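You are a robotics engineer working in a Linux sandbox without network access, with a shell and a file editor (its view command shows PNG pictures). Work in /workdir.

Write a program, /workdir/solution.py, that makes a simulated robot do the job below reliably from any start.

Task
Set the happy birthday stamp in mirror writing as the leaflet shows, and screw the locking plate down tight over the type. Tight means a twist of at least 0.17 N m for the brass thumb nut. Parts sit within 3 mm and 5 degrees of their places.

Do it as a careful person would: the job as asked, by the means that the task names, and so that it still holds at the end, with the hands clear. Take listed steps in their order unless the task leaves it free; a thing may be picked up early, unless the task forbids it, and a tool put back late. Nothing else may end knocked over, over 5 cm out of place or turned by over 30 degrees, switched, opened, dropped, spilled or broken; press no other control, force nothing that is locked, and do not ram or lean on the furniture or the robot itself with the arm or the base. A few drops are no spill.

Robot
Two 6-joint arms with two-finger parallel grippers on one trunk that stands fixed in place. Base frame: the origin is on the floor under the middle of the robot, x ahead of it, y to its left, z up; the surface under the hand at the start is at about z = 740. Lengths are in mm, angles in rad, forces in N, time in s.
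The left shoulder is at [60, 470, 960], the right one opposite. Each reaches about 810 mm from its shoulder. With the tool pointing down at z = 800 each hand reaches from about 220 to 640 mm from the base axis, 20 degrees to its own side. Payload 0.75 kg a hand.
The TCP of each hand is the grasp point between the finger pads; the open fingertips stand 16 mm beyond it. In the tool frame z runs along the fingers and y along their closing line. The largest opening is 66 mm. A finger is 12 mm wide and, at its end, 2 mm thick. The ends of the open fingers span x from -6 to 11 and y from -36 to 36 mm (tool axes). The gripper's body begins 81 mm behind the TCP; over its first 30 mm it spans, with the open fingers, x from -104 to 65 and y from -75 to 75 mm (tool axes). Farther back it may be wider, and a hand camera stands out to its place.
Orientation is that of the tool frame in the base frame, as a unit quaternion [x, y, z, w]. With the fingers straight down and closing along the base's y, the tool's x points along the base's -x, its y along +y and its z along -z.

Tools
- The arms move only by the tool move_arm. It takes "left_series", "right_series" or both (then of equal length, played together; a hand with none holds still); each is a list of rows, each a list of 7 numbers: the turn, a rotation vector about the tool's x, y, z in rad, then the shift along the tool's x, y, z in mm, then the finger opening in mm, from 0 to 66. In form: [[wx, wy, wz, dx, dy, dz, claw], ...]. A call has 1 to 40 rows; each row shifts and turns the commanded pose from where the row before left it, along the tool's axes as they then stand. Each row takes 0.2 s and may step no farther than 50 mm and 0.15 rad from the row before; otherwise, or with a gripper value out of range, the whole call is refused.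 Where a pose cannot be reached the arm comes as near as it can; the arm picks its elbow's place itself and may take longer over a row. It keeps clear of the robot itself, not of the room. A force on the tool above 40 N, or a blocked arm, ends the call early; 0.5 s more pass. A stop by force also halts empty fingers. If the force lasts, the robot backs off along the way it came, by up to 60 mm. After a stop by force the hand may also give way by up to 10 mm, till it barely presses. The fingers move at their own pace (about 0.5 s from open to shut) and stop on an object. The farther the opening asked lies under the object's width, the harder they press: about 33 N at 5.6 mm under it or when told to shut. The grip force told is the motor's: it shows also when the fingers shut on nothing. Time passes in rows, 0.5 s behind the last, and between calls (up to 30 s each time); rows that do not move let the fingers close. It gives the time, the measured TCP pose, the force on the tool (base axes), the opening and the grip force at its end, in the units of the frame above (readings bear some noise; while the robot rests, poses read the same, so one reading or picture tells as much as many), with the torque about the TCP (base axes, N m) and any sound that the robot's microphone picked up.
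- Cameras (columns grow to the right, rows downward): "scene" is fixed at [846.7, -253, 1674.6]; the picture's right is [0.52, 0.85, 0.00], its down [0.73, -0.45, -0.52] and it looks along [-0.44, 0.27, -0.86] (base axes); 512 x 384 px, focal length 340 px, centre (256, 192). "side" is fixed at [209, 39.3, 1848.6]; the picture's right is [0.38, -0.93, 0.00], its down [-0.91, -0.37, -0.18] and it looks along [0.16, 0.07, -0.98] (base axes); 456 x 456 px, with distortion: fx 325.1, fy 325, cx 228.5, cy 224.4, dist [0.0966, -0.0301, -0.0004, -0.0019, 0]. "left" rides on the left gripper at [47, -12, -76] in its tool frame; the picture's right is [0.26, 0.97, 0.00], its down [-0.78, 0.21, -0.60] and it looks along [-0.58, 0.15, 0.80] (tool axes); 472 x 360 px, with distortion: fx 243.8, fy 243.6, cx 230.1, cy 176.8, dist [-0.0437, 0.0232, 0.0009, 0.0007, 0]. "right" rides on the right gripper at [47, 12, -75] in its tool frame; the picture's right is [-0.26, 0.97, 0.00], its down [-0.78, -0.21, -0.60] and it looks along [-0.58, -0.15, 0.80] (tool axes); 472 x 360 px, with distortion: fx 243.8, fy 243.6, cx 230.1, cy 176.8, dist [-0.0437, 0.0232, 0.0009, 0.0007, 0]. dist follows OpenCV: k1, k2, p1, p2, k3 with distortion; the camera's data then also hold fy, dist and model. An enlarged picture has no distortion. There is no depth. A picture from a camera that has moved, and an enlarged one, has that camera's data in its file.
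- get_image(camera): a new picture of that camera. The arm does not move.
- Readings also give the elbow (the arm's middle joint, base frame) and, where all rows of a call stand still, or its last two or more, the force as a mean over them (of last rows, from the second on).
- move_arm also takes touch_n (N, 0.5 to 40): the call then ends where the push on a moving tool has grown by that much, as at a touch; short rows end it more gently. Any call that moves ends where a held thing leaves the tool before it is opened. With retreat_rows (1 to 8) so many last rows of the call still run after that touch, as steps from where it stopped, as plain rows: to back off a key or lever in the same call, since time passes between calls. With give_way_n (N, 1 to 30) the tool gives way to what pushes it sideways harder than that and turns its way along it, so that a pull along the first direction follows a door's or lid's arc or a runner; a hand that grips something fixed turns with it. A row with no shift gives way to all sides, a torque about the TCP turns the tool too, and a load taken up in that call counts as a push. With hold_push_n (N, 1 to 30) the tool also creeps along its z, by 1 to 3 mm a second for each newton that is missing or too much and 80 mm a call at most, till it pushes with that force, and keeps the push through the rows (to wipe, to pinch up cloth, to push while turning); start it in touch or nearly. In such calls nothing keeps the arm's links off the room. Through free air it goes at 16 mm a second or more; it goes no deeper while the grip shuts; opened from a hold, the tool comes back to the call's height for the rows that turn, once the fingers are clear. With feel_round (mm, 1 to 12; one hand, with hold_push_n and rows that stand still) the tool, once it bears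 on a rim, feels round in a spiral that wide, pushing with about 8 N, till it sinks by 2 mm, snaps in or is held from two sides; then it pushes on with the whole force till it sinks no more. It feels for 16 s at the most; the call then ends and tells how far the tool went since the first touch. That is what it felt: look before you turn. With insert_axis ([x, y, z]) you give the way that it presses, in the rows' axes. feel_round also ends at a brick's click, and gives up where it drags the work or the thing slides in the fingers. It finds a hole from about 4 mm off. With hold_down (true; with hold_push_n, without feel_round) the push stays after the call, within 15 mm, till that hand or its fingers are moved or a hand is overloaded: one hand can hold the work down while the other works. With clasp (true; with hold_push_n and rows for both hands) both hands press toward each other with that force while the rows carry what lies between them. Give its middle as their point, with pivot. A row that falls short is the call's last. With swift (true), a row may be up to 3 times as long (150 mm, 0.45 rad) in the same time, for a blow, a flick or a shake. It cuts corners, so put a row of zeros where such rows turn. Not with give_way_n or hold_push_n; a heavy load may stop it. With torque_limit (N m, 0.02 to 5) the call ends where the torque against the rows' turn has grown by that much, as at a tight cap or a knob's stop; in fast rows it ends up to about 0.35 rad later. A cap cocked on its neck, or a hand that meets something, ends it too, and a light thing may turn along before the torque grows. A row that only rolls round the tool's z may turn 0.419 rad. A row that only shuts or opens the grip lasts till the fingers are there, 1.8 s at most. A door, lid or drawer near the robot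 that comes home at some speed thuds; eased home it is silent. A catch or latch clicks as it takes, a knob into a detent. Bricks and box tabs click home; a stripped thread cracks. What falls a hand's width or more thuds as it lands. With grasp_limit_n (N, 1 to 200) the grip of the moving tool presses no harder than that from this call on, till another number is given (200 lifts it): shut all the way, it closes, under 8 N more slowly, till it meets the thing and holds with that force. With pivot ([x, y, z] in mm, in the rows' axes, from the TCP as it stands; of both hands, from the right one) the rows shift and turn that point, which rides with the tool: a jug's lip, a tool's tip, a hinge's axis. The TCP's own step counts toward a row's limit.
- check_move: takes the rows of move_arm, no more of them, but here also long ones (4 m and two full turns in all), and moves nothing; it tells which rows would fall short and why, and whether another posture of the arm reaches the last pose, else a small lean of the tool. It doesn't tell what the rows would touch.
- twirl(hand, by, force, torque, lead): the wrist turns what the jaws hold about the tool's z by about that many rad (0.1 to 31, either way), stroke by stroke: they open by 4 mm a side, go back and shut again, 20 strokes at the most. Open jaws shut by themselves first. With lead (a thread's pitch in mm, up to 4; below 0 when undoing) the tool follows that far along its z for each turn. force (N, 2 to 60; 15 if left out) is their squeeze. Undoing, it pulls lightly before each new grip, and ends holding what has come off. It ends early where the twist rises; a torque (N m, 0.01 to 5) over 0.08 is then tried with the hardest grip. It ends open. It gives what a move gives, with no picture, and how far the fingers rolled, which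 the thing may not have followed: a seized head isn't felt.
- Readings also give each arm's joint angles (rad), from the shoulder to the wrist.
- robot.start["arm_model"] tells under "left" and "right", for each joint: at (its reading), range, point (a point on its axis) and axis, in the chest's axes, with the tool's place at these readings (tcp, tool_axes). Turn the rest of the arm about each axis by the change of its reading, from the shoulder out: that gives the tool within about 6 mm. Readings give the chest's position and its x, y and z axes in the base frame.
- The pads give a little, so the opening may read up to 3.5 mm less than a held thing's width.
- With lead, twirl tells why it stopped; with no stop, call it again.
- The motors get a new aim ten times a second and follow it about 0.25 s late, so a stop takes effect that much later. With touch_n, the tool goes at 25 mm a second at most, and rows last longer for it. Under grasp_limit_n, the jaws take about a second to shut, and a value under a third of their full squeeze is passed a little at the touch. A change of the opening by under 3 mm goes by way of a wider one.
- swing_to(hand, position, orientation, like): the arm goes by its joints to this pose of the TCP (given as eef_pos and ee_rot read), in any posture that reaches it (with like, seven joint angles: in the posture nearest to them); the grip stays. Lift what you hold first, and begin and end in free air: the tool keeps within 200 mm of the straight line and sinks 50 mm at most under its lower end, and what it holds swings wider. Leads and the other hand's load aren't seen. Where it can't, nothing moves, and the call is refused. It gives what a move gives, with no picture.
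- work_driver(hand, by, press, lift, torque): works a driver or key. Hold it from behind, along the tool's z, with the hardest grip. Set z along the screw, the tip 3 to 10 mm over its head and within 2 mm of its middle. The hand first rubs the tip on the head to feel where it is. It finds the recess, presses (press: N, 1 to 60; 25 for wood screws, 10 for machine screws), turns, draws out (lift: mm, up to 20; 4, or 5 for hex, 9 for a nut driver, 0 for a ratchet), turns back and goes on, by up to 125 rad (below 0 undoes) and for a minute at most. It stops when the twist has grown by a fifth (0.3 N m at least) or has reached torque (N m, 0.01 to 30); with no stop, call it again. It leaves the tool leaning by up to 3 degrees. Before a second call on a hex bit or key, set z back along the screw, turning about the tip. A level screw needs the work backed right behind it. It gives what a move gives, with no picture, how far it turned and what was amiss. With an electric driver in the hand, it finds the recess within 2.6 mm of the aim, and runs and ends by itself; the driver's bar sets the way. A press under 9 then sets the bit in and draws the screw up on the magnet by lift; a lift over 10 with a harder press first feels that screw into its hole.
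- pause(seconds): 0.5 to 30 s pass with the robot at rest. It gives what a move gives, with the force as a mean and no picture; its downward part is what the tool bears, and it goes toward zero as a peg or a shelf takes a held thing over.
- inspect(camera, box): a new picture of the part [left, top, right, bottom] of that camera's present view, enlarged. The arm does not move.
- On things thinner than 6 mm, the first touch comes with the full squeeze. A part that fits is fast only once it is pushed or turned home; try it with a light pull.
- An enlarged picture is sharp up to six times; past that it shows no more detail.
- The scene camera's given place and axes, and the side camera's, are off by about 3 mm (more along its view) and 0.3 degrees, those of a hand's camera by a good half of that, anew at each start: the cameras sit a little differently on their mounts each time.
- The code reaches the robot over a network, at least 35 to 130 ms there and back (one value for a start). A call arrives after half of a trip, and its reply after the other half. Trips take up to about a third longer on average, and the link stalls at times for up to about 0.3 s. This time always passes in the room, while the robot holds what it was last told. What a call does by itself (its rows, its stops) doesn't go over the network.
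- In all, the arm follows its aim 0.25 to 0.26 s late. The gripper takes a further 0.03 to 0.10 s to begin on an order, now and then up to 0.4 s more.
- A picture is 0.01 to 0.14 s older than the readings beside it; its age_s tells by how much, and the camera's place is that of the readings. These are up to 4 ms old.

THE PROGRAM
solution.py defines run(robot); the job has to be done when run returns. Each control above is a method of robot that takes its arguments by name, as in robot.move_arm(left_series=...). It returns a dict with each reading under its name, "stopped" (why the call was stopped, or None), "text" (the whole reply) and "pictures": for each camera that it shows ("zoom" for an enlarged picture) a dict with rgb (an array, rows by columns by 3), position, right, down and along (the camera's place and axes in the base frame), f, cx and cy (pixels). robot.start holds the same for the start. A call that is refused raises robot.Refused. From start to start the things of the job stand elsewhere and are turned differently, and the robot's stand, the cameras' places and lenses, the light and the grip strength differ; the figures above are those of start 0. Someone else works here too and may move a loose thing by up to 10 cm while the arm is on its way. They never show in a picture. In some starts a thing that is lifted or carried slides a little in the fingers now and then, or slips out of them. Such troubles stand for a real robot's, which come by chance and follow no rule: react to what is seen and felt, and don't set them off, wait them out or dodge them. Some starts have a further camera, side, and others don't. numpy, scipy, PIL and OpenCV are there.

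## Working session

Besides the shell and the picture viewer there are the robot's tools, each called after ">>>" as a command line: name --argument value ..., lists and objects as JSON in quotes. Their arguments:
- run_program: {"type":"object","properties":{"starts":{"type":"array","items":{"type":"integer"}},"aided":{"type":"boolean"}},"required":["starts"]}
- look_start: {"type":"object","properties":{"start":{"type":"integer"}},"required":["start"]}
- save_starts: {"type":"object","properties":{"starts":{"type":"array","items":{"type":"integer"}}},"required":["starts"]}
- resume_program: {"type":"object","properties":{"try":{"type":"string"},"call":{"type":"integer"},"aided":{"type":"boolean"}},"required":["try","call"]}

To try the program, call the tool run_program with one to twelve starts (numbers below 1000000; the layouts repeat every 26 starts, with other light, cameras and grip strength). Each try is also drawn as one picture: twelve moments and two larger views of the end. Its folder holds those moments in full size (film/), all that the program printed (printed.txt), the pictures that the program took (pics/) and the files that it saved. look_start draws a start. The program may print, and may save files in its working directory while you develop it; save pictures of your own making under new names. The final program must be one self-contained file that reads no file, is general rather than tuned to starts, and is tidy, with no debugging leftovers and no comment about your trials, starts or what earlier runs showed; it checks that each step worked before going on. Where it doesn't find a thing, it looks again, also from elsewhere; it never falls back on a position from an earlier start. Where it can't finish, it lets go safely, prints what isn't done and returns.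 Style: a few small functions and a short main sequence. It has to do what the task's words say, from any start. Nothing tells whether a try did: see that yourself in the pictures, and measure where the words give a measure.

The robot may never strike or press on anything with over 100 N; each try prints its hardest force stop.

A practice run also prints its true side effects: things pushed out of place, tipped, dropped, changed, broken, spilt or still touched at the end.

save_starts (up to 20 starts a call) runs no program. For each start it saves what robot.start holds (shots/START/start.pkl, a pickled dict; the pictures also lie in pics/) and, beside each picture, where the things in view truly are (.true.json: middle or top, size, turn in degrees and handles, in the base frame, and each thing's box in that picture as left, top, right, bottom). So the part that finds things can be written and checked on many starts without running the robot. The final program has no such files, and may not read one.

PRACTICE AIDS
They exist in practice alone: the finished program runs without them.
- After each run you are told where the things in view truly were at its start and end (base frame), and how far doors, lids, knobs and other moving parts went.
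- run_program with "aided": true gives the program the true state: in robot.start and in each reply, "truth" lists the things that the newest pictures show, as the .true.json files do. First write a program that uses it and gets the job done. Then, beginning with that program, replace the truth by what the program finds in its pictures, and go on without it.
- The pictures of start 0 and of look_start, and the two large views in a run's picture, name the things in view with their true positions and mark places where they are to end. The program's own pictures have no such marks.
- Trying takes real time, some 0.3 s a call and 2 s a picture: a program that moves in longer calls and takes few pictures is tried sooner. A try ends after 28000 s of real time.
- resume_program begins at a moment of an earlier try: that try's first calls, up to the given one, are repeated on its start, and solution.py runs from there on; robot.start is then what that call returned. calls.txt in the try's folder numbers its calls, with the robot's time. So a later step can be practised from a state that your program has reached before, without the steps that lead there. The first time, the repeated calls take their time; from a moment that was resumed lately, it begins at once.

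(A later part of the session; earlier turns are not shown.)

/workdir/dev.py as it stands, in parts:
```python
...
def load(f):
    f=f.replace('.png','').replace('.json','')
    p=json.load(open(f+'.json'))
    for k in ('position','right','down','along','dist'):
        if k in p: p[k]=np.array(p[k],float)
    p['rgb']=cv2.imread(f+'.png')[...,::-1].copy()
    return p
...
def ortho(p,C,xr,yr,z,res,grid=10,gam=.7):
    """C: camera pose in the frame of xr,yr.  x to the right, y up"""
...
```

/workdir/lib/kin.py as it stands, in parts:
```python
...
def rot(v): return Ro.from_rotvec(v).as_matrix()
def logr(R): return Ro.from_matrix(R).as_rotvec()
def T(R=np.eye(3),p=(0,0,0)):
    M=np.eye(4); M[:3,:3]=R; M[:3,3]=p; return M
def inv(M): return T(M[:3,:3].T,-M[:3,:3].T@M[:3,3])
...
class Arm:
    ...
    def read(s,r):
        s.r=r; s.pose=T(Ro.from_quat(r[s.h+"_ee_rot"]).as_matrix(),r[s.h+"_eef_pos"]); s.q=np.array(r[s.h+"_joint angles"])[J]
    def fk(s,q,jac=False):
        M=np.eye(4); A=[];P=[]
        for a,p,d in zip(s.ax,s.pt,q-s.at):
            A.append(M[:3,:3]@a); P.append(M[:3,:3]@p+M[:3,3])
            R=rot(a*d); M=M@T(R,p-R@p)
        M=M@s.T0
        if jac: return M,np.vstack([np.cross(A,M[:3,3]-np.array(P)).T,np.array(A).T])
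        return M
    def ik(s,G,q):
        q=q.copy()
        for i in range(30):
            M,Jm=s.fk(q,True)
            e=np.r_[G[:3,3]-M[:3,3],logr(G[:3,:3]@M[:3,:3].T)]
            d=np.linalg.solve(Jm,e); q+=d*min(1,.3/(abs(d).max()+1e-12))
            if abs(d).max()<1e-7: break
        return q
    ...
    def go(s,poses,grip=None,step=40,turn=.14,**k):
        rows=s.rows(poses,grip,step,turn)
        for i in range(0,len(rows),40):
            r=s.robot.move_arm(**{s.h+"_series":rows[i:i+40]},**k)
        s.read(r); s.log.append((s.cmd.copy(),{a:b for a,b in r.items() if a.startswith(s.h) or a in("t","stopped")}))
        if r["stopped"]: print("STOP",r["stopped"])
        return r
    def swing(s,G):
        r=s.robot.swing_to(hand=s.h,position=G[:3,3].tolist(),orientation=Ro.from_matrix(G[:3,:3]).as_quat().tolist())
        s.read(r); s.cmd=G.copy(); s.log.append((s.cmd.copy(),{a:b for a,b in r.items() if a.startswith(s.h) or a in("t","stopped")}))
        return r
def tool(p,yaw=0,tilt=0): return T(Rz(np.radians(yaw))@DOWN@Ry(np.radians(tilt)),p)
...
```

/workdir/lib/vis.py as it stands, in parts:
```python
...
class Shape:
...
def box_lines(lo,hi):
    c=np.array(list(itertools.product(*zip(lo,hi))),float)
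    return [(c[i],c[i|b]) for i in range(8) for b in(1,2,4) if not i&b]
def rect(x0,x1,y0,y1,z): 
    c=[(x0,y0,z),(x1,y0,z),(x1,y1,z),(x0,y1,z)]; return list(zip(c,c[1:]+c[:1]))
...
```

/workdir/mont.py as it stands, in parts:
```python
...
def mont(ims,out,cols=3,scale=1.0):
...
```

```bash
cd /workdir; cat lib/vis.py; cat dev.py; cat mont.py; cat main.py
```

```text
import cv2, itertools
from kin import *
def apply(M,P): return np.asarray(P,float)@M[:3,:3].T+M[:3,3]
def twist(x): return T(rot(x[3:]),x[:3])
def untwist(M): return np.r_[M[:3,3],logr(M[:3,:3])]
TONES=np.array([[.33,.34,.33],[1,-1,0],[.35,.35,-.7]],"f4")
FINGER=[[(x,y,z) for x,z,t in part for y in(0,t)] for part in
        ([(-5,17,3),(9,15,3),(26,-47,21),(-14,-60,21)],[(22,-45,21),(30,-52,23),(34,-60,23),(30,-68,23),(-14,-68,23),(-14,-50,21)])]
class View:
    def __init__(s,pic,pose,mount=None,gap=66):
        s.rgb=pic["rgb"]; s.f=pic["f"]; s.c=np.array([pic["cx"],pic["cy"]]); s.pose=pose
        s.tone=s.rgb.astype("f4")@TONES.T
        level=cv2.GaussianBlur(s.tone[...,0],(0,0),3)[...,None]+12
        s.gx,s.gy=(cv2.Scharr(s.tone,-1,*d,scale=1/32)/level for d in((1,0),(0,1)))
        s.open=np.zeros(s.rgb.shape[:2],"u1"); s.open[3:-3,3:-3]=1
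        if mount is not None:
            for side in(1,-1):
                for part in FINGER:
                    P=(np.array(part)+[0,gap/2-.5,0])*[1,side,1]
                    s.hide(apply(inv(mount),P))
    def pix(s,V): return s.c+s.f*V[...,:2]/np.maximum(V[...,2:],1)
    def hide(s,V): cv2.fillConvexPoly(s.open,cv2.convexHull(s.pix(V).astype("i4")),0)
    def at(s,im,u,inter=cv2.INTER_LINEAR):
        sh=u.shape[:-1]; o=cv2.remap(im,u.reshape(sh[0],-1,2).astype("f4"),None,inter)
        return o.reshape(sh+im.shape[2:])
    def field(s,blur,shrink=1):
        a=(s.gx**2-s.gy**2).sum(2); b=2*(s.gx*s.gy).sum(2); m=np.hypot(a,b)**.5; ang=np.arctan2(b,a)/2
        grid=np.dstack(np.meshgrid(np.arange(m.shape[1]),np.arange(m.shape[0]))); d=np.dstack([np.cos(ang),np.sin(ang)])
        ridge=(m>=s.at(m,grid+d))&(m>=s.at(m,grid-d))
        e=ridge*s.open*m**2/(m**2+.02**2)
        F=np.array([cv2.GaussianBlur(cv2.dilate((e*np.maximum(np.cos(2*(ang-k*np.pi/12)),0)**3).astype("f4"),np.ones((2*int(blur/1.5)+1,)*2)),(0,0),blur/2) for k in range(12)])
        return F-F.mean(0)
class Shape:
    def __init__(s,lines,boxes,step,signed=()):
        P=[];D=[];I=[]; plain=len(lines)
        for i,(a,b) in enumerate(np.array(list(lines)+list(signed),float)):
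            L=np.linalg.norm(b-a); n=max(1,int(round(L/step)))
            P+=list(a+np.outer((np.arange(n)+.5)/n,b-a)); D+=[(b-a)/L]*n; I+=[i]*n
        s.P,s.D,s.I=np.array(P),np.array(D),np.array(I); s.boxes=np.array(boxes,float); s.signed=s.I>=plain
    def seen(s,view,pose):
        M=inv(view.pose)@pose; eye=inv(M)[:3,3]
        d=eye-s.P; d=d/np.linalg.norm(d,axis=1)[:,None]+1e-9
        t=((s.boxes+[[.12],[-.12]])[:,:,None]-s.P)/d
        hid=(t.max(1).min(-1)>np.maximum(t.min(1).max(-1),0)).any(0)
        V=apply(M,s.P); u=view.pix(V); tg=view.pix(V+.1*s.D@M[:3,:3].T)-u
        L=np.linalg.norm(tg,axis=1); k=np.flatnonzero(~hid&(V[:,2]>20)&(L>.025*view.f/V[:,2]))
        return k,u[k],tg[k]/L[k,None],V[k],M
def edges(view,u,tg,r,signed):
    n=tg[:,::-1]*[-1,1]; o=np.arange(-r-1,r+1.01,.5)
    g=u[:,None,None]+n[:,None,None]*o[:,None,None]+tg[:,None,None]*np.array([-2,0,2.])[:,None]
    gx,gy=view.at(view.gx,g).mean(2),view.at(view.gy,g).mean(2)
    nx,ny=n[:,0,None,None],n[:,1,None,None]
    across=gx*nx+gy*ny; m=np.linalg.norm(across,axis=2)*~(signed[:,None]&(across[...,0]>0)); side=np.linalg.norm(gx*ny-gy*nx,axis=2)
    c=m[:,1:-1]; peak=(c>=m[:,:-2])&(c>m[:,2:])
    q=np.maximum(c-2*side[:,1:-1],0); q=peak*q/(q+.02)*view.at(view.open,g[:,1:-1,1],cv2.INTER_NEAREST)
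    j=np.argmax(q*np.exp(-.5*(o[1:-1]/(.6*r))**2),1); i=np.arange(len(u))
    a,b,c=m[i,j],m[i,j+1],m[i,j+2]
    return n,o[j+1]+np.clip(.25*(a-c)/np.minimum(a-2*b+c,-1e-6),-.5,.5),q[i,j]
def measure(shape,view,pose,r):
    k,u,tg,V,M=shape.seen(view,pose)
    if len(k): 
        ok=view.at(view.open,u[:,None],cv2.INTER_NEAREST)[:,0]>0
        k,u,tg,V=k[ok],u[ok],tg[ok],V[ok]
    if not len(k): return np.zeros((0,6)),np.zeros(0),np.zeros(0),k
    n,d,q=edges(view,u,tg,r,shape.signed[k])
    g=(view.f/V[:,2:])*np.c_[n,-(n*V[:,:2]).sum(1)/V[:,2]]@M[:3,:3]
    return np.c_[g,np.cross(shape.P[k],g)],d,q,k
def fit(shape,views,pose,sigma=(20,20,20,.2,.2,.2),radii=(6,4,3,2,2,2)):
    start=pose; W=np.diag(1/np.array(sigma,float)**2) if np.ndim(sigma)==1 else sigma
    for r in radii:
        Jm,d,q,_=map(np.concatenate,zip(*[measure(shape,v,pose,r) for v in views]))
        off=untwist(inv(start)@pose); x=np.zeros(6)
        for _ in range(3):
            w=q/(1+((d-Jm@x)/(.35*r))**2)
            H=(Jm.T*w)@Jm/r**2*2
            x=np.linalg.solve(H+W,(Jm.T*w)@d/r**2*2-W@off)
        pose=pose@twist(x)
    e=d-Jm@x
    return pose,(q*np.exp(-.5*(e/.8)**2)).sum()/max(len(q),20),H,len(q)
def search(shape,view,poses,reach,blur,keep=1,stride=1):
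    """reach in px"""
    F=view.field(blur); pad=reach+1
    F=np.pad(F,((0,0),(2*pad,2*pad),(2*pad,2*pad)))
    Wn=np.lib.stride_tricks.sliding_window_view(F,(2*reach+1,)*2,axis=(1,2))[...,::stride,::stride]
    size=np.array(view.open.shape[::-1]); out=[]
    for pose in poses:
        k,u,tg,V,M=shape.seen(view,pose)
        ok=((u>-reach)&(u<size+reach)).all(1); u,tg,V=u[ok],tg[ok],V[ok]
        if len(u)<10: continue
        o=np.round((np.arctan2(tg[:,1],tg[:,0])+np.pi/2)*12/np.pi).astype(int)%12; ui=np.round(u).astype(int)+2*pad-reach
        S=Wn[o,ui[:,1],ui[:,0]].sum(0)/len(k)
        for _ in range(keep):
            j,i=np.unravel_index(S.argmax(),S.shape); sh=np.array([i,j])*stride-reach
            mid=V.mean(0); to=np.r_[(view.pix(mid)+sh-view.c)/view.f,1]*mid[2]
            out.append((S[j,i],T(np.eye(3),view.pose[:3,:3]@(to-mid))@pose))
            m=int(np.ceil(2*blur/stride)); S[max(j-m,0):j+m+1,max(i-m,0):i+m+1]=-1
    out.sort(key=lambda a:-a[0]); return out
def box_lines(lo,hi):
    c=np.array(list(itertools.product(*zip(lo,hi))),float)
    return [(c[i],c[i|b]) for i in range(8) for b in(1,2,4) if not i&b]
def rect(x0,x1,y0,y1,z): 
    c=[(x0,y0,z),(x1,y0,z),(x1,y1,z),(x0,y1,z)]; return list(zip(c,c[1:]+c[:1]))
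def draw(view,shape,pose,im=None,s=2,col=(0,255,0)):
    if im is None: 
        im=cv2.resize((255*(view.rgb[...,::-1]/255.)**.7*(.6+.4*view.open[...,None])).astype("u1"),None,fx=s,fy=s,interpolation=cv2.INTER_CUBIC)
    for u in shape.seen(view,pose)[1]: cv2.circle(im,tuple(int(x) for x in np.round(((u+.5)*s-.5)*8)),8,col,-1,cv2.LINE_AA,3)
    return im
import sys; sys.path.insert(0,'/workdir/lib')
import json,cv2,glob,pickle,numpy as np
from mont import mont
np.set_printoptions(precision=2,suppress=True,linewidth=200)
def load(f):
    f=f.replace('.png','').replace('.json','')
    p=json.load(open(f+'.json'))
    for k in ('position','right','down','along','dist'):
        if k in p: p[k]=np.array(p[k],float)
    p['rgb']=cv2.imread(f+'.png')[...,::-1].copy()
    return p
def cpose(p):
    M=np.eye(4); M[:3,:3]=np.array([p["right"],p["down"],p["along"]]).T; M[:3,3]=p["position"]; return M
def ortho(p,C,xr,yr,z,res,grid=10,gam=.7):
    """C: camera pose in the frame of xr,yr.  x to the right, y up"""
    X,Y=np.meshgrid(np.arange(xr[0],xr[1],res),np.arange(yr[1],yr[0],-res))
    V=(np.dstack([X,Y,X*0+z])-C[:3,3])@C[:3,:3]
    u=(p['cx']+p['f']*V[...,0]/V[...,2]).astype('f4'); v=(p['cy']+p['f']*V[...,1]/V[...,2]).astype('f4')
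    im=cv2.remap(p['rgb'][...,::-1].copy(),u,v,cv2.INTER_CUBIC)
    im=(255*(im/255.)**gam).astype(np.uint8)
    if grid:
        for x in np.arange(np.ceil(xr[0]/grid)*grid,xr[1],grid):
            for y in np.arange(np.ceil(yr[0]/grid)*grid,yr[1],grid):
                cv2.circle(im,(int(round((x-xr[0])/res)),int(round((yr[1]-y)/res))),1,(0,255,0),-1)
            cv2.putText(im,'%g'%x,(int((x-xr[0])/res)-8,12),0,.35,(0,255,255))
        for y in np.arange(np.ceil(yr[0]/grid)*grid,yr[1],grid): cv2.putText(im,'%g'%y,(0,int((yr[1]-y)/res)+3),0,.35,(0,255,255))
    return im
import sys,cv2,numpy as np
def mont(ims,out,cols=3,scale=1.0):
    ims=[cv2.imread(f) if isinstance(f,str) else f for f in ims]
    if scale!=1: ims=[cv2.resize(i,None,fx=scale,fy=scale,interpolation=cv2.INTER_CUBIC if scale>1 else cv2.INTER_AREA) for i in ims]
    h=max(i.shape[0] for i in ims); w=max(i.shape[1] for i in ims)
    rows=(len(ims)+cols-1)//cols
    M=np.zeros((rows*h,cols*w,3),np.uint8)
    for k,i in enumerate(ims):
        if i.ndim==2: i=np.dstack([i]*3)
        M[k//cols*h:k//cols*h+i.shape[0],k%cols*w:k%cols*w+i.shape[1]]=i
    cv2.imwrite(out,M)
if __name__=="__main__":
    mont(sys.argv[4:],sys.argv[1],int(sys.argv[2]),float(sys.argv[3]))
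OFF={"right":np.array([-22,4,-2,60,1,-37])/1e3,"left":np.array([5,6,-5,7,-14,-99])/1e3}
B=[("leaf",345,86,749,-137),("flower",418,324,749,56),("h",508,321,749,2),("a",450,377,740,92),("p",339,-137,749,25),("y",323,-293,749,-84),("flower",400,162,749,42),("b",504,-262,749,144),("i",481,-119,749,-117),("r",250,247,740,103),("t",497,137,749,172),("d",284,67,749,171),("nut",350,-72,733,0),("nut",305,-35,733,0)]
def run(robot):
    rng=np.random.default_rng(1)
    A={h:Arm(robot,h) for h in("right","left")}
    park={"left":tool([250,450,1000]),"right":tool([250,-450,1000])}
    out=[]
    for h,o in (("right","left"),("left","right")):
        a=A[h]; A[o].swing(park[o]); sg=1 if h=="left" else -1
        p0=robot.start["pictures"][h]; X=inv(T(Ro.from_quat(robot.start[h+"_ee_rot"]).as_matrix(),robot.start[h+"_eef_pos"]))@campose(p0)
        for b in B:
            if b[2]*sg<0: continue
            for yaw,tilt in((-70,8),(70,-20),(0,22),(160,-15))[:4 if b[0]!="nut" else 3]:
                P=np.array([b[1],b[2],b[3]+22.])
                G=tool([0,0,0],yaw,tilt); G[:3,3]=P-G[:3,:3]@[12,0,75]
                q=a.ik(G,np.array([np.arctan2(470-abs(b[2]),b[1]-60),.6,1.2,0,1.3,0])); 
                if abs(a.fk(q)-G).max()>.1: continue
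                try: a.swing(a.fk(q-OFF[h]))
                except robot.Refused as e: print("refused",str(e)[:80]); continue
                tp=a.fk(a.ik(a.pose,a.q)+OFF[h]); C=tp@X
                zp=zoom_at(robot,h,dict(p0,position=C[:3,3],right=C[:3,0],down=C[:3,1],along=C[:3,2]),P,4.5)
                out.append((h,b,tp,C,zp))
        a.swing(park[h])
    pickle.dump(out,open("data.pkl","wb"))
```

View /workdir/start0/pics/000_scene.png

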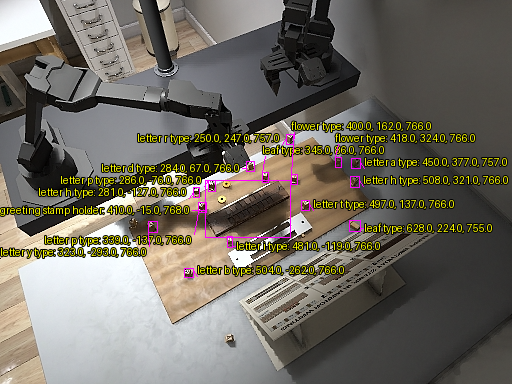

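View /workdir/start0/pics/000_side.png

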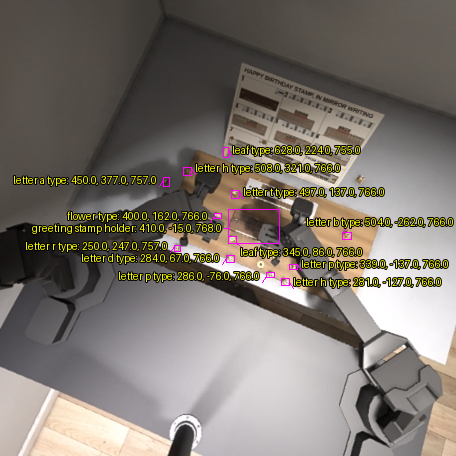

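```bash
cd /workdir; cat an8.py; echo ------; cat an9.py; echo -----; cat an3.py; ls shots/0 shots/0/pics; cat shots/0/pics/*side*.true.json | head -c 2500
```

```text
from dev import *
from vis import *
def block(p):
    fx,fy,fz,bx,by,bz,px,py,pz=p
    B=[[(-fx,-fy,0),(fx,fy,fz)],[(-bx,-by,fz),(bx,by,bz)],[(-px,-py,bz),(px,py,pz)]]
    return box_lines(*B[0])+box_lines(*B[1])+rect(-px,px,-py,py,pz),B
p=np.array([7,11,4,7,7.5,31.5,6.3,6.8,32.5])
D=[d for d in pickle.load(open('runs/009_start52/data.pkl','rb')) if d[1][0]!='nut']
V=[View(d[4],d[3],inv(d[2])@d[3]) for d in D]
S=Shape(*block(p),1.5)
poses=[]
for d,v in zip(D,V):
    G=T(Rz(np.radians(d[1][4])),d[1][1:4])
    c=search(S,v,[G@T(Rz(a)) for a in(-.03,0,.03)],50,4,keep=2,stride=2)
    poses.append(max((fit(S,[v],q,(5,5,2,.02,.02,.03),(10,8,6,4,3)) for _,q in c),key=lambda f:f[1])[0])
for it in range(4):
    S=Shape(*block(p),1.5); N=np.diag([1e4,1e4,1,1,1,1,1,1,1.]); b=np.zeros(9)
    dP=[]
    for i in range(9):
        q=p.copy(); q[i]+=1e-3; dP.append((Shape(*block(q),1.5).P-S.P)/1e-3)
    dP=np.array(dP); sc=[]
    for n,v in enumerate(V):
        f=fit(S,[v],poses[n],(5,5,3,.03,.03,.03),(5,4,4)); poses[n]=f[0]; sc.append(f[1])
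        Jm,d,q,k=measure(S,v,poses[n],5); w=q/(1+(d/1.5)**2)
        A=np.c_[Jm,np.einsum('mk,pmk->mp',Jm[:,:3],dP[:,k])]; Hh=(A.T*w)@A; g=(A.T*w)@d
        Hi=np.linalg.inv(Hh[:6,:6]+np.diag([0,0,.1,1e3,1e3,0])); N+=Hh[6:,6:]-Hh[6:,:6]@Hi@Hh[:6,6:]; b+=g[6:]-Hh[6:,:6]@Hi@g[:6]
    p+=np.linalg.solve(N,b); print(p,np.mean(sc))
S=Shape(*block(p),1.)
e=np.array([untwist(inv(T(Rz(np.radians(d[1][4])),d[1][1:4]))@q) for d,q in zip(D,poses)]); print(e.mean(0),e[:,:3].std(0),np.degrees(e[:,3:].std(0)))
mont([draw(V[i],S,poses[i])[:,150:800] for i in(0,1,3,13,14,20)],'v/a.png',3)
pickle.dump(poses,open('bposes.pkl','wb'))
------
from dev import *
from vis import *
from scipy.optimize import least_squares
D=[d for d in pickle.load(open('runs/009_start52/data.pkl','rb')) if d[1][0]!='nut']
V=[View(d[4],d[3],inv(d[2])@d[3]) for d in D]; poses=pickle.load(open('bposes.pkl','rb'))
def corners(p):
    fx,fy,fz,bx,by,bz,px,py,pz=p
    return np.array([(a*x,b*y,z) for x,y,z in((fx,fy,0),(fx,fy,fz),(bx,by,fz),(bx,by,bz),(px,py,pz)) for a in(-1,1) for b in(-1,1)])
p0=np.array([7,11,4,7,7.5,30,6.3,6.8,32.])
obs={1:(650,0,[(0,853,52),(1,856,97),(0,764,217),(1,768,265),(0,1123,190),(1,1129,233),(2,903,122),(3,932,350),(2,812,283),(3,829,495),(2,1088,212),(3,1130,420),(4,938,378),(4,848,518),(4,1117,456)]),
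13:(0,714,[(0,111,835),(0,432,783),(1,114,880),(1,434,826),(1,155,1049),(1,453,998),(2,166,878),(2,389,838),(3,187,1090),(3,427,1047),(4,206,1130),(4,418,1095),(4,238,1274),(4,437,1242)]),
14:(650,714,[(0,795,788),(0,1003,752),(1,798,828),(1,1006,788),(2,808,880),(2,1017,843),(3,808,1064),(3,1040,1025),(4,826,1097),(4,1030,1063),(4,871,1284),(4,1065,1253)])}
L=[]
for i,(ox,oy,o) in obs.items():
    u=V[i].pix(apply(inv(V[i].pose)@poses[i],corners(p0)))
    for lev,x,y in o:
        w=(np.array([x-ox+150,y-oy])+.5)/2-.5; k=lev*4+np.argmin(np.linalg.norm(u[lev*4:lev*4+4]-w,axis=1)); L.append((i,k,w))
def res(x):
    c=corners(x[:9]); r=[(x[0]-7)*50,(x[1]-11)*50]
    for n,i in enumerate(obs):
        G=T(Rz(np.radians(D[i][1][4])),D[i][1][1:4])@twist(x[9+6*n:15+6*n]); u=V[i].pix(apply(inv(V[i].pose)@G,c))
        for j,k,w in L:
            if j==i: r+=list(u[k]-w)
        r+=list(x[12+6*n:15+6*n]/.01)
    return np.array(r)
r=least_squares(res,np.r_[p0,np.zeros(18)],loss='soft_l1',x_scale='jac'); print(r.x[:9],np.std(r.fun),r.x[9:].reshape(3,6)*[1,1,1,57,57,57])
-----
from dev import *
from vis import *
def holder(p):
    pitch,pw,y0,y1,L,Wd,top,sx,s0,s1,sz=p
    lines=rect(-L,L,-Wd,Wd,top)[1:]+rect(-sx,sx,-s0,-s1,top+sz)
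    for n,sg in((9,1),(8,-1)):
        for i in range(n):
            x=(i-(n-1)/2)*pitch
            lines+=[((x+d,sg*y0,top),(x+d,sg*y1,top)) for d in(-pw/2,pw/2)]
        lines+=[((-L,sg*y,top),(L,sg*y,top)) for y in(y0,y1)]
    return lines
p0=np.array([16.8,15,5.5,28.5,128,35,18,100,30.5,35,.3])
H=T(Rz(-np.pi/2),[410,-15,749])
if __name__=="__main__":
  S=Shape(holder(p0),[[(-128,-35,0),(128,35,17.9)]],5)
  for s in (0,26,52,78):
    D=pickle.load(open(f'runs/008_start{s}/data.pkl','rb')); res=[]; ims=[]
    for h,G,r,pic in D:
        tp=T(Ro.from_quat(r[h+"_ee_rot"]).as_matrix(),r[h+"_eef_pos"]); C=cpose(pic)
        v=View(pic,C,inv(tp)@C)
        c=H[:3,3]; ax=(c-C[:3,3]); ax/=np.linalg.norm(ax)
        hy=[T(np.eye(3),c+ax*k)@T(rot(np.radians([a,b,y])))@T(H[:3,:3]) for y in np.arange(-8,8.1,1.6) for k in(-14,-7,0,7,14) for a,b in((0,0),)]
        t=time.time()
        cand=search(S,v,hy,60,3,stride=2,keep=2)
        f=max((fit(S,[v],q) for _,q in cand[:8]),key=lambda f:f[1])
        cand=search(S,v,[f[0]],40,1.5,keep=5)
        f=max([f]+[fit(S,[v],q) for _,q in cand[:8]],key=lambda f:f[1])
        res.append(f); 
        im=draw(v,S,f[0],s=1); cv2.putText(im,'%.2f'%f[1],(5,20),0,.7,(0,0,255),2); ims.append(im)
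    print(s,np.array([f[1] for f in res]),time.time()-t)
    pickle.dump(res,open(f'runs/008_start{s}/fit.pkl','wb'))
    mont(ims[:30],f'v/h{s}.png',6,.66)
shots/0:
pics
start.pkl

shots/0/pics:
000_left.json
000_left.png
000_left.true.json
000_right.json
000_right.png
000_right.true.json
000_scene.json
000_scene.png
000_scene.true.json
000_side.json
000_side.png
000_side.true.json
{"time_s": 0.0, "things": [{"name": "greeting stamp holder", "centre": [410.0, -15.0, 768.0], "size": [260.0, 72.0, 38.0], "yaw": -90.0, "tilt": 0, "foot_top_z": [749.0, 787.0], "box": [228, 209, 279, 243]}, {"name": "leaf type", "centre": [345.0, 86.0, 766.0], "size": [14.0, 22.0, 34.0], "yaw": -137.0, "tilt": 0, "foot_top_z": [749.0, 783.0], "box": [228, 236, 236, 243]}, {"name": "flower type", "centre": [418.0, 324.0, 766.0], "size": [14.0, 22.0, 34.0], "yaw": 56.0, "tilt": 0, "foot_top_z": [749.0, 783.0]}, {"name": "letter h type", "centre": [508.0, 321.0, 766.0], "size": [14.0, 22.0, 34.0], "yaw": 2.0, "tilt": 0, "foot_top_z": [749.0, 783.0], "box": [183, 167, 191, 175]}, {"name": "letter a type", "centre": [450.0, 377.0, 757.0], "size": [14.0, 22.0, 34.0], "yaw": 92.0, "tilt": 0, "foot_top_z": [740.0, 774.0], "box": [163, 177, 169, 186]}, {"name": "letter p type", "centre": [286.0, -76.0, 766.0], "size": [14.0, 22.0, 34.0], "yaw": 42.0, "tilt": 0, "foot_top_z": [749.0, 783.0], "box": [266, 272, 274, 277]}, {"name": "letter p type", "centre": [339.0, -137.0, 766.0], "size": [14.0, 22.0, 34.0], "yaw": 25.0, "tilt": 0, "foot_top_z": [749.0, 783.0], "box": [289, 264, 297, 269]}, {"name": "letter y type", "centre": [323.0, -293.0, 766.0], "size": [14.0, 22.0, 34.0], "yaw": -84.0, "tilt": 0, "foot_top_z": [749.0, 783.0]}, {"name": "flower type", "centre": [400.0, 162.0, 766.0], "size": [14.0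, 22.0, 34.0], "yaw": 42.0, "tilt": 0, "foot_top_z": [749.0, 783.0], "box": [214, 213, 221, 218]}, {"name": "leaf type", "centre": [628.0, 224.0, 755.0], "size": [14.0, 22.0, 34.0], "yaw": -82.0, "tilt": 72, "foot_top_z": [740.0, 771.0], "box": [223, 147, 228, 157]}, {"name": "letter b type", "centre": [504.0, -262.0, 766.0], "size": [14.0, 22.0, 34.0], "yaw": 144.0, "tilt": 0, "foot_top_z": [749.0, 783.0], "box": [342, 232, 351, 239]}, {"name": "letter i type", "centre": [481.0, -119.0, 766.0], "size": [14.0, 22.0, 34.0], "yaw": -117.0, "tilt": 0, "foot_top_z": [749.0, 783.0]}, {"name": "letter r type", "centre": [250.0, 247.0, 757.0], "size": [14.0, 22.0, 34.0], "yaw": 103.0, "tilt": 0, "foot_top_z": [740.0, 774.0], "box": [174, 245, 180, 251]}, {"name": "letter t type", "centre": [497.0, 137.0, 766.0], "size": [14.0, 22.0, 34.0], "yaw": 172.0, "tilt": 0, "foot_top_z": [749.0, 783.0], "box": [231, 190, 239, 198]}, {"name": "letter h type", "centre": [281.0, -127.0, 766.0], "size": [14.0, 22.0, 34.0], "yaw": 63.0, "tilt": 0, "foot_top_z": [749.0, 783.0], "box": [281, 2
```

```bash
cd /workdir; sed -i 's/p=np.array(\[7,11,4,7,7.5,31.5,6.3,6.8,32.5\])/p=np.array([7,11,5.5,7,7.5,29,6.2,6.7,32.])/' an8.py; python an8.py
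```

```text
[ 7.   11.    5.5   7.01  7.5  28.89  6.18  6.68 31.56] 0.6351883346722516
[ 7.   11.    5.57  7.01  7.49 29.17  6.16  6.65 31.61] 0.6672216031040077
[ 7.   11.01  5.61  7.    7.49 29.32  6.14  6.63 31.63] 0.6892412574085358
[ 6.99 11.01  5.66  6.99  7.49 29.4   6.14  6.63 31.63] 0.6946887576149999
[-0.45 -0.6  -0.54  0.   -0.   -0.01] [1.72 2.15 0.95] [0.56 0.41 0.42]
```

View /workdir/v/a.png

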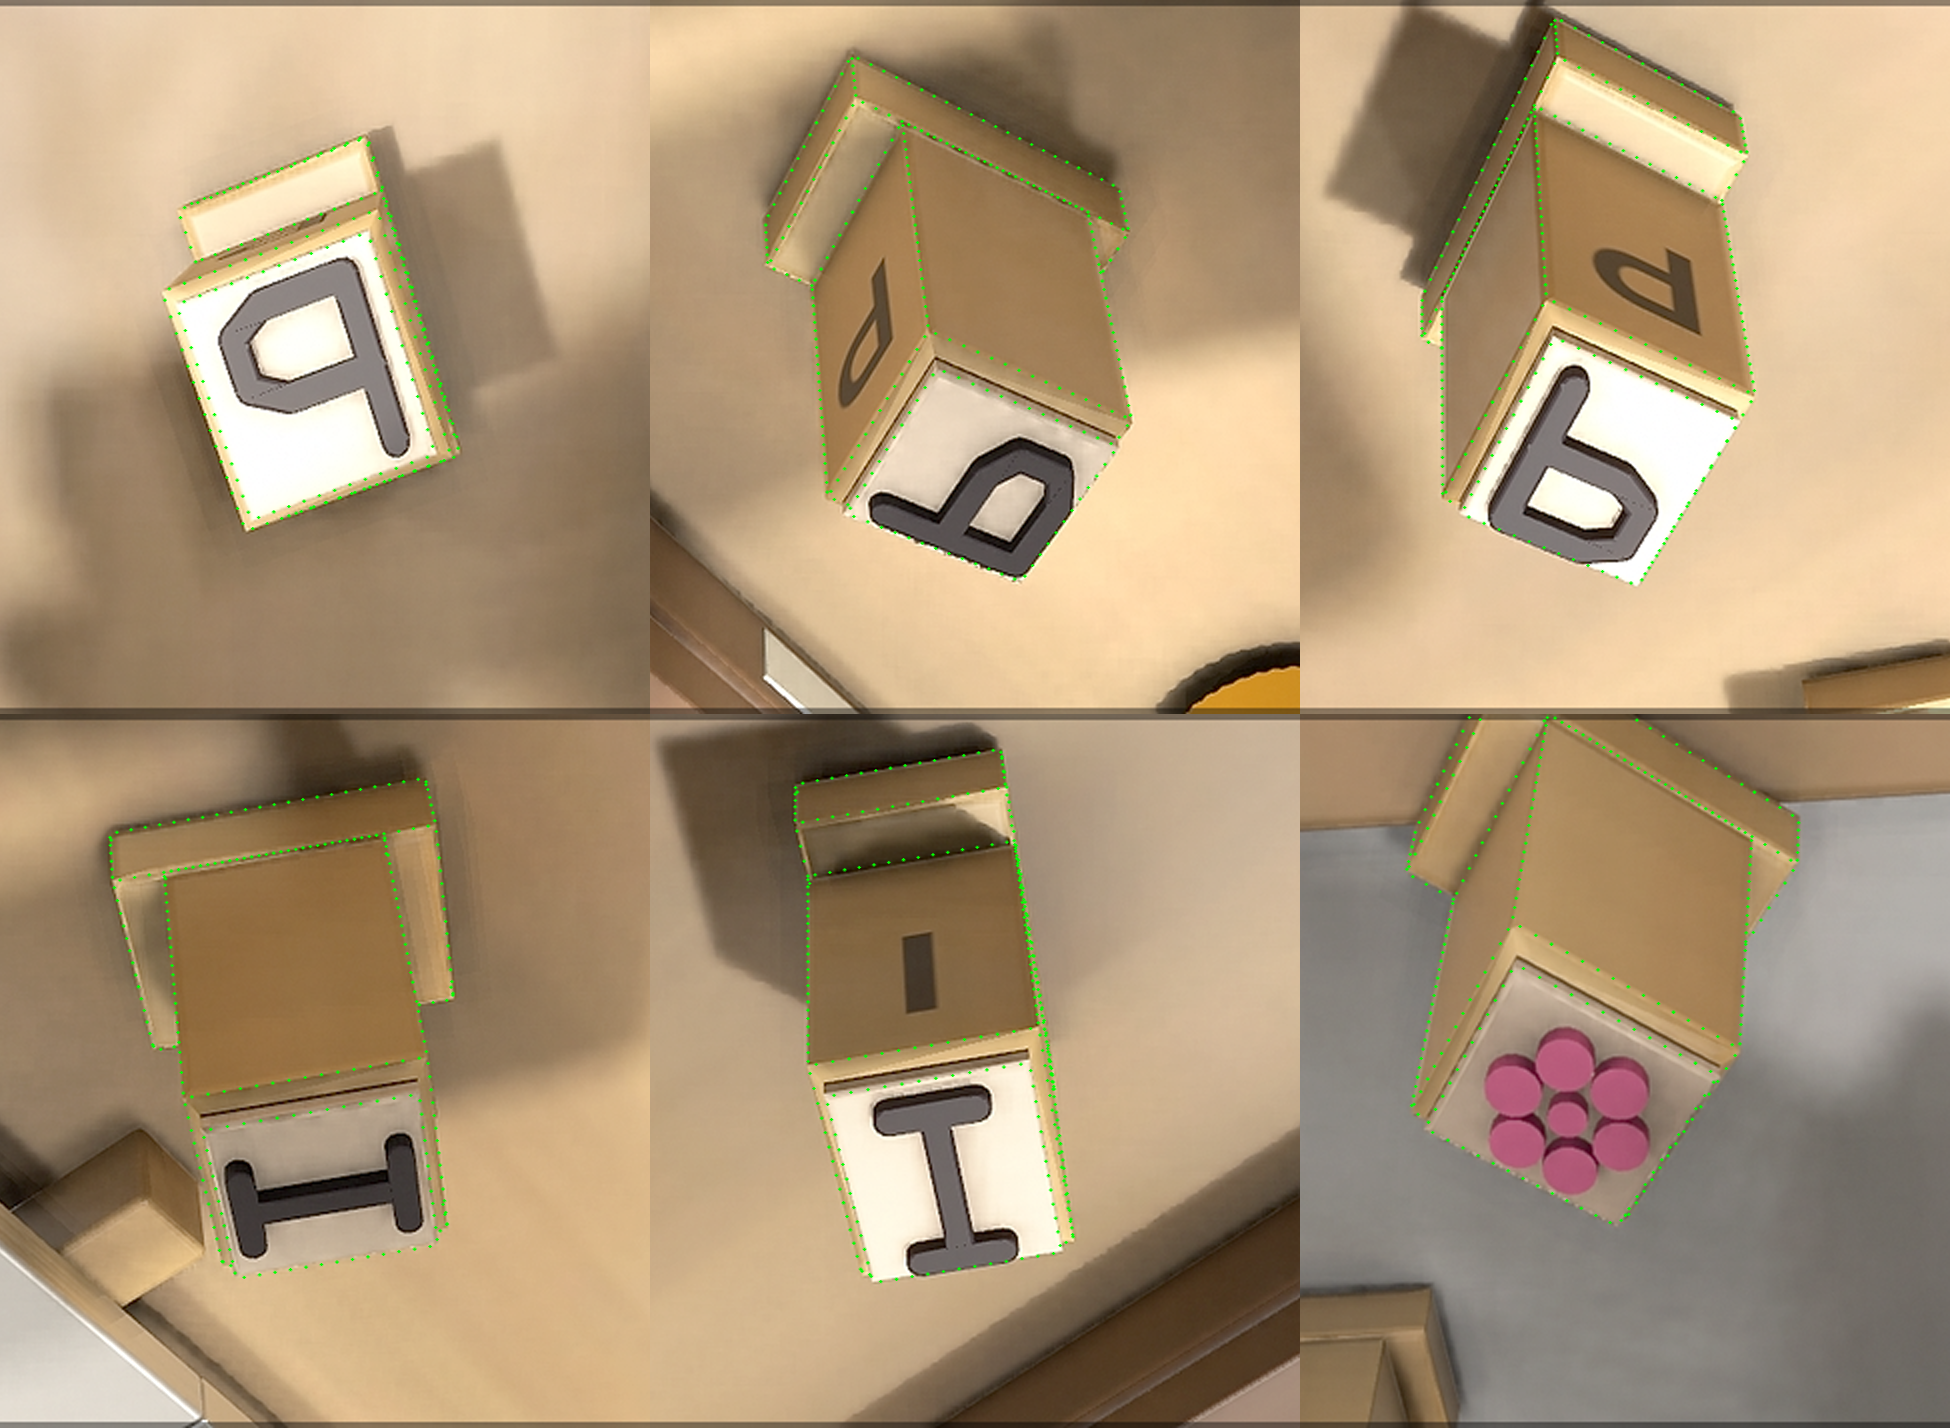

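```bash
cd /workdir; sed -i 's/p=np.array(\[7,11,5.5,7,7.5,29,6.2,6.7,32.\])/p=np.array([7,11,6,7,7.5,30,6.2,6.7,32.])/; s/for it in range(4)/for it in range(7)/' an8.py; python an8.py
cat > an10.py <<'E'
from dev import *
from vis import *
D=[d for d in pickle.load(open('runs/009_start52/data.pkl','rb')) if d[1][0]!='nut']
poses=pickle.load(open('bposes.pkl','rb'))
import collections
for z in (32.5,33,33.5,34):
    G=collections.defaultdict(list)
    for d,q in zip(D,poses):
        G[d[1][0]].append(ortho(d[4],inv(q)@d[3],(-8,8),(-8,8),z,.05,grid=0,gam=1))
    print(z,np.mean([np.std([(g[40:-40,40:-40].mean(2)/np.percentile(g[40:-40,40:-40].mean(2),90)) for g in v],axis=0).mean() for v in G.values()]))
    if z==33.5: K=G
ims=[]
for k,v in K.items():
    m=np.max([g/np.percentile(g[40:-40,40:-40],85) for g in v],axis=0); m=np.clip(m*230,0,255).astype('u1')
    for x in range(-6,7,2):
        for y in range(-6,7,2): cv2.circle(m,(int((x+8)/.05),int((8-y)/.05)),2,(0,200,0) if x and y else (0,0,255),-1)
    ims.append(m)
mont(ims,'v/a.png',4,1.2)
E
python an10.py
```

```text
[ 6.99 11.01  5.95  6.99  7.49 29.87  6.16  6.66 31.84] 0.6897155801046467
[ 6.99 11.01  5.93  6.99  7.49 29.85  6.15  6.65 31.81] 0.698333230593517
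[ 6.99 11.01  5.92  6.98  7.49 29.82  6.15  6.64 31.78] 0.6985579322054931
[ 6.98 11.01  5.91  6.98  7.49 29.8   6.15  6.64 31.76] 0.6985660160859936
[ 6.98 11.02  5.92  6.98  7.49 29.79  6.15  6.64 31.76] 0.6987221611850525
[ 6.98 11.01  5.92  6.98  7.49 29.78  6.15  6.64 31.74] 0.6992323267710854
[ 6.98 11.01  5.92  6.98  7.49 29.78  6.15  6.64 31.74] 0.6988062146226011
[-0.42 -0.6  -0.6   0.   -0.   -0.01] [1.69 2.17 0.83] [0.58 0.58 0.41]
32.5 0.11255621575114043
33 0.11470179401058672
33.5 0.13479156686115124
34 0.15785127596573814
```

View /workdir/v/a.png

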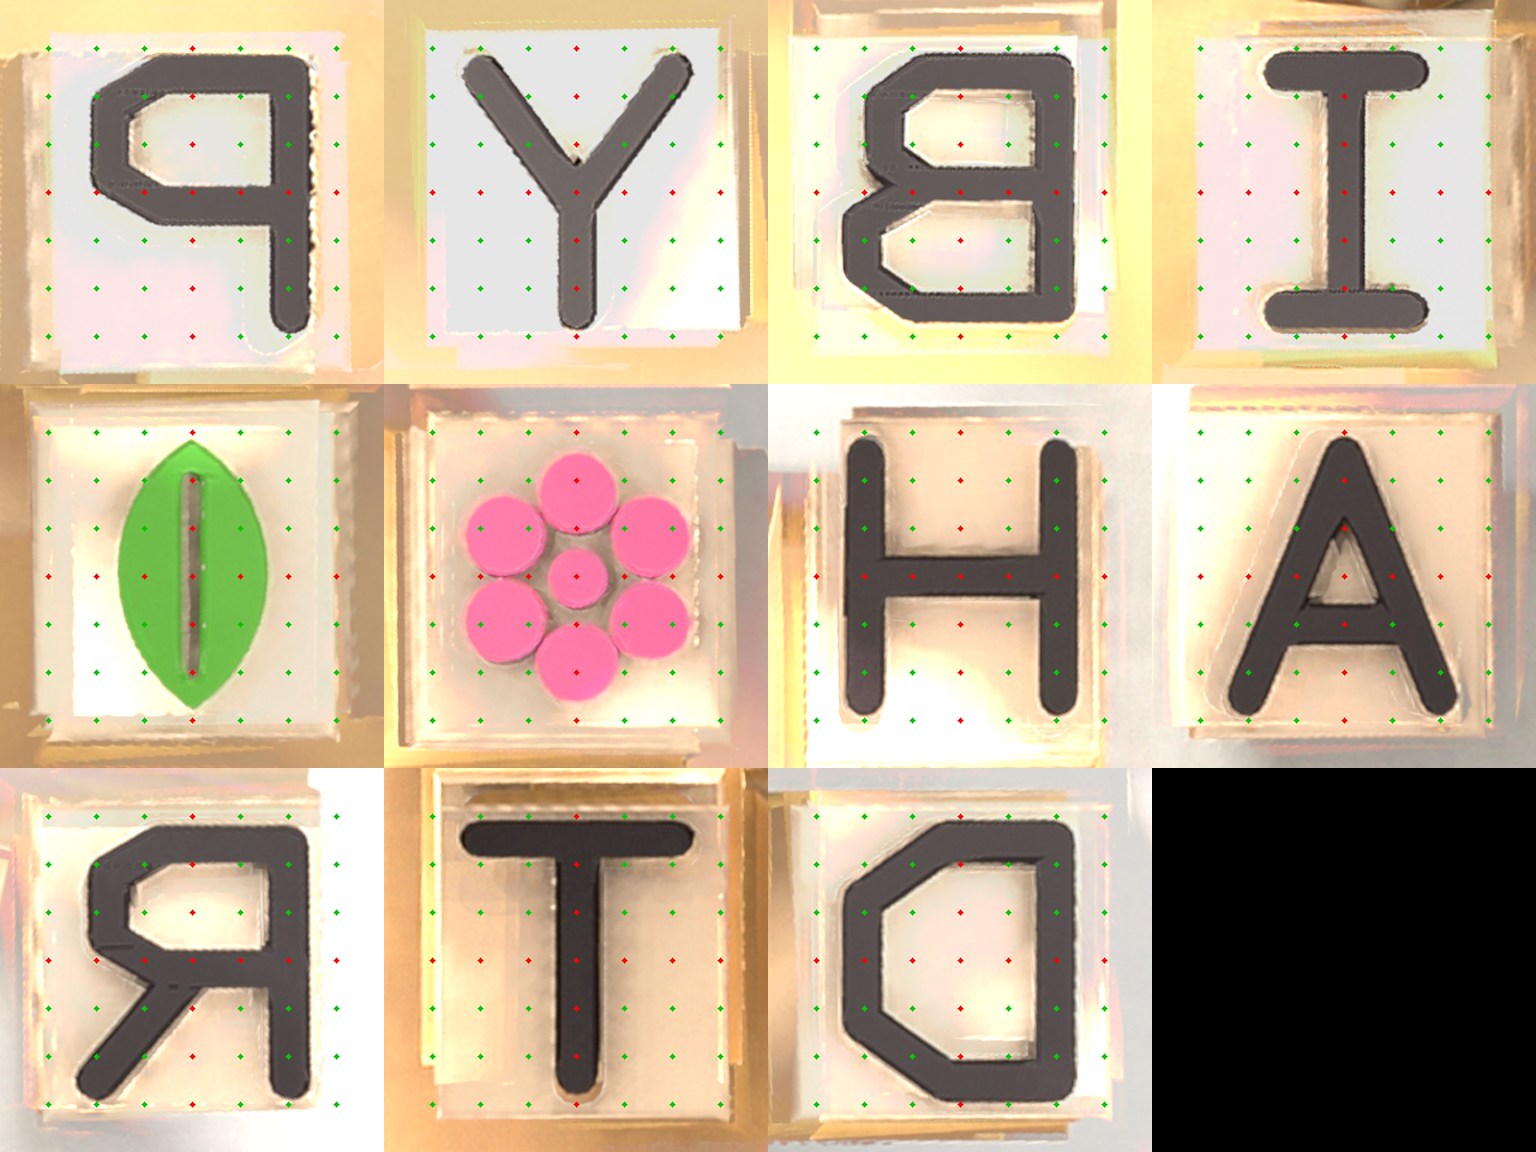

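```bash
cd /workdir
cat > lib/things.py <<'E'
from vis import *
STROKES={
 "P":[[(4,-5),(4,5),(-1.5,5),(-3.5,3.7),(-3.5,.7),(-1.5,-.5),(4,-.5)]],
 "Y":[[(-4,5),(0,-.2),(4,5)],[(0,-.2),(0,-5)]],
 "B":[[(-1.5,.3),(-4,-1.3),(-4,-3.4),(-2,-5),(4,-5),(4,5),(-1.5,5),(-3.2,3.6),(-3.2,1.5),(-1.5,.3),(4,.3)]],
 "I":[[(-2.6,5),(2.6,5)],[(0,5),(0,-5)],[(-2.6,-5),(2.6,-5)]],
 "H":[[(-4,-5),(-4,5)],[(4,-5),(4,5)],[(-4,0),(4,0)]],
 "A":[[(-4.1,-5),(0,5),(4.1,-5)],[(-2.7,-2),(2.7,-2)]],
 "R":[[(4,-5),(4,5),(-1.5,5),(-3.5,3.7),(-3.5,.8),(-1.5,-.4),(4,-.4)],[(-.3,-.5),(-4,-5)]],
 "T":[[(-4,5),(4,5)],[(0,5),(0,-5)]],
 "D":[[(4,-5),(4,5),(-.5,5),(-4,2.3),(-4,-2.3),(-.5,-5),(4,-5)]]}
TYPE_BOXES=[[(-7,-11,0),(7,11,6)],[(-7,-7.5,6),(7,7.5,30)],[(-6.2,-6.7,30),(6.2,6.7,32)]]
TYPE_LINES=box_lines(*TYPE_BOXES[0])+box_lines(*TYPE_BOXES[1])+rect(-6.2,6.2,-6.7,6.7,32)
TYPE=Shape(TYPE_LINES,TYPE_BOXES,1.5)
E
cat > main.py <<'E'
def run(robot):
    rng=np.random.default_rng(1)
    a=Arm(robot,"right"); b=Arm(robot,"left")
    b.swing(tool([250,450,1000]))
    G0=tool([400,-30,830],90,-8)
    a.swing(G0); q0=a.ik(G0,a.q); _,Jm=a.fk(q0,True); print(q0); print(Jm)
    sg=np.sign(Jm[2]+1e-6)
    def off(G,dq):
        x=Jm@dq; return T(rot(x[3:])@G[:3,:3],G[:3,3]+x[:3])
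    up=lambda G,z:T(G[:3,:3],G[:3,3]+[0,0,z])
    dz=[24,-18,14,-11,8,-6,4,-2,0]
    S={"plain1":lambda G:[up(G,25)]*3+[G],
       "joint1":lambda G:[off(G,sg*.035)]*3+[G],
       "joint5":lambda G:[off(G,sg*.035*k) for k in(1,1,1,.8,.6,.4,.2,0)],
       "jointease":lambda G:[off(G,sg*.035*k) for k in(1,1,1,.6,.35,.18,.08,.03,0)],
       "dith1":lambda G:[off(G,sg*k/1e3) for k in dz],
       "dith2":lambda G:[off(G,sg*k/1e3) for k in dz for _ in(0,1)],
       "dithfine":lambda G:[off(G,sg*(-1)**k*.018*(1-k/20)) for k in range(21)]}
    for n,f in S.items():
        E=[];Q=[]
        for i in range(8):
            G=off(G0,rng.uniform(-.006,.006,6))
            a.go([off(G,rng.uniform(-.02,.02,6))]*2+f(G))
            E.append(np.r_[a.pose[:3,3]-G[:3,3],np.degrees(logr(a.pose[:3,:3]@G[:3,:3].T))]); Q.append((a.ik(a.pose,a.q)-a.ik(G,a.q))*1e3)
        print(n,np.mean(E,0),np.std(E,0),"q",np.mean(Q,0).round(1),np.std(Q,0).round(1))
    p=a.pose.copy(); a.read(robot.pause(seconds=3)); print("creep",a.pose[:3,3]-p[:3,3])
E
cat lib/kin.py main.py > solution.py
```

```text
(no output)
```

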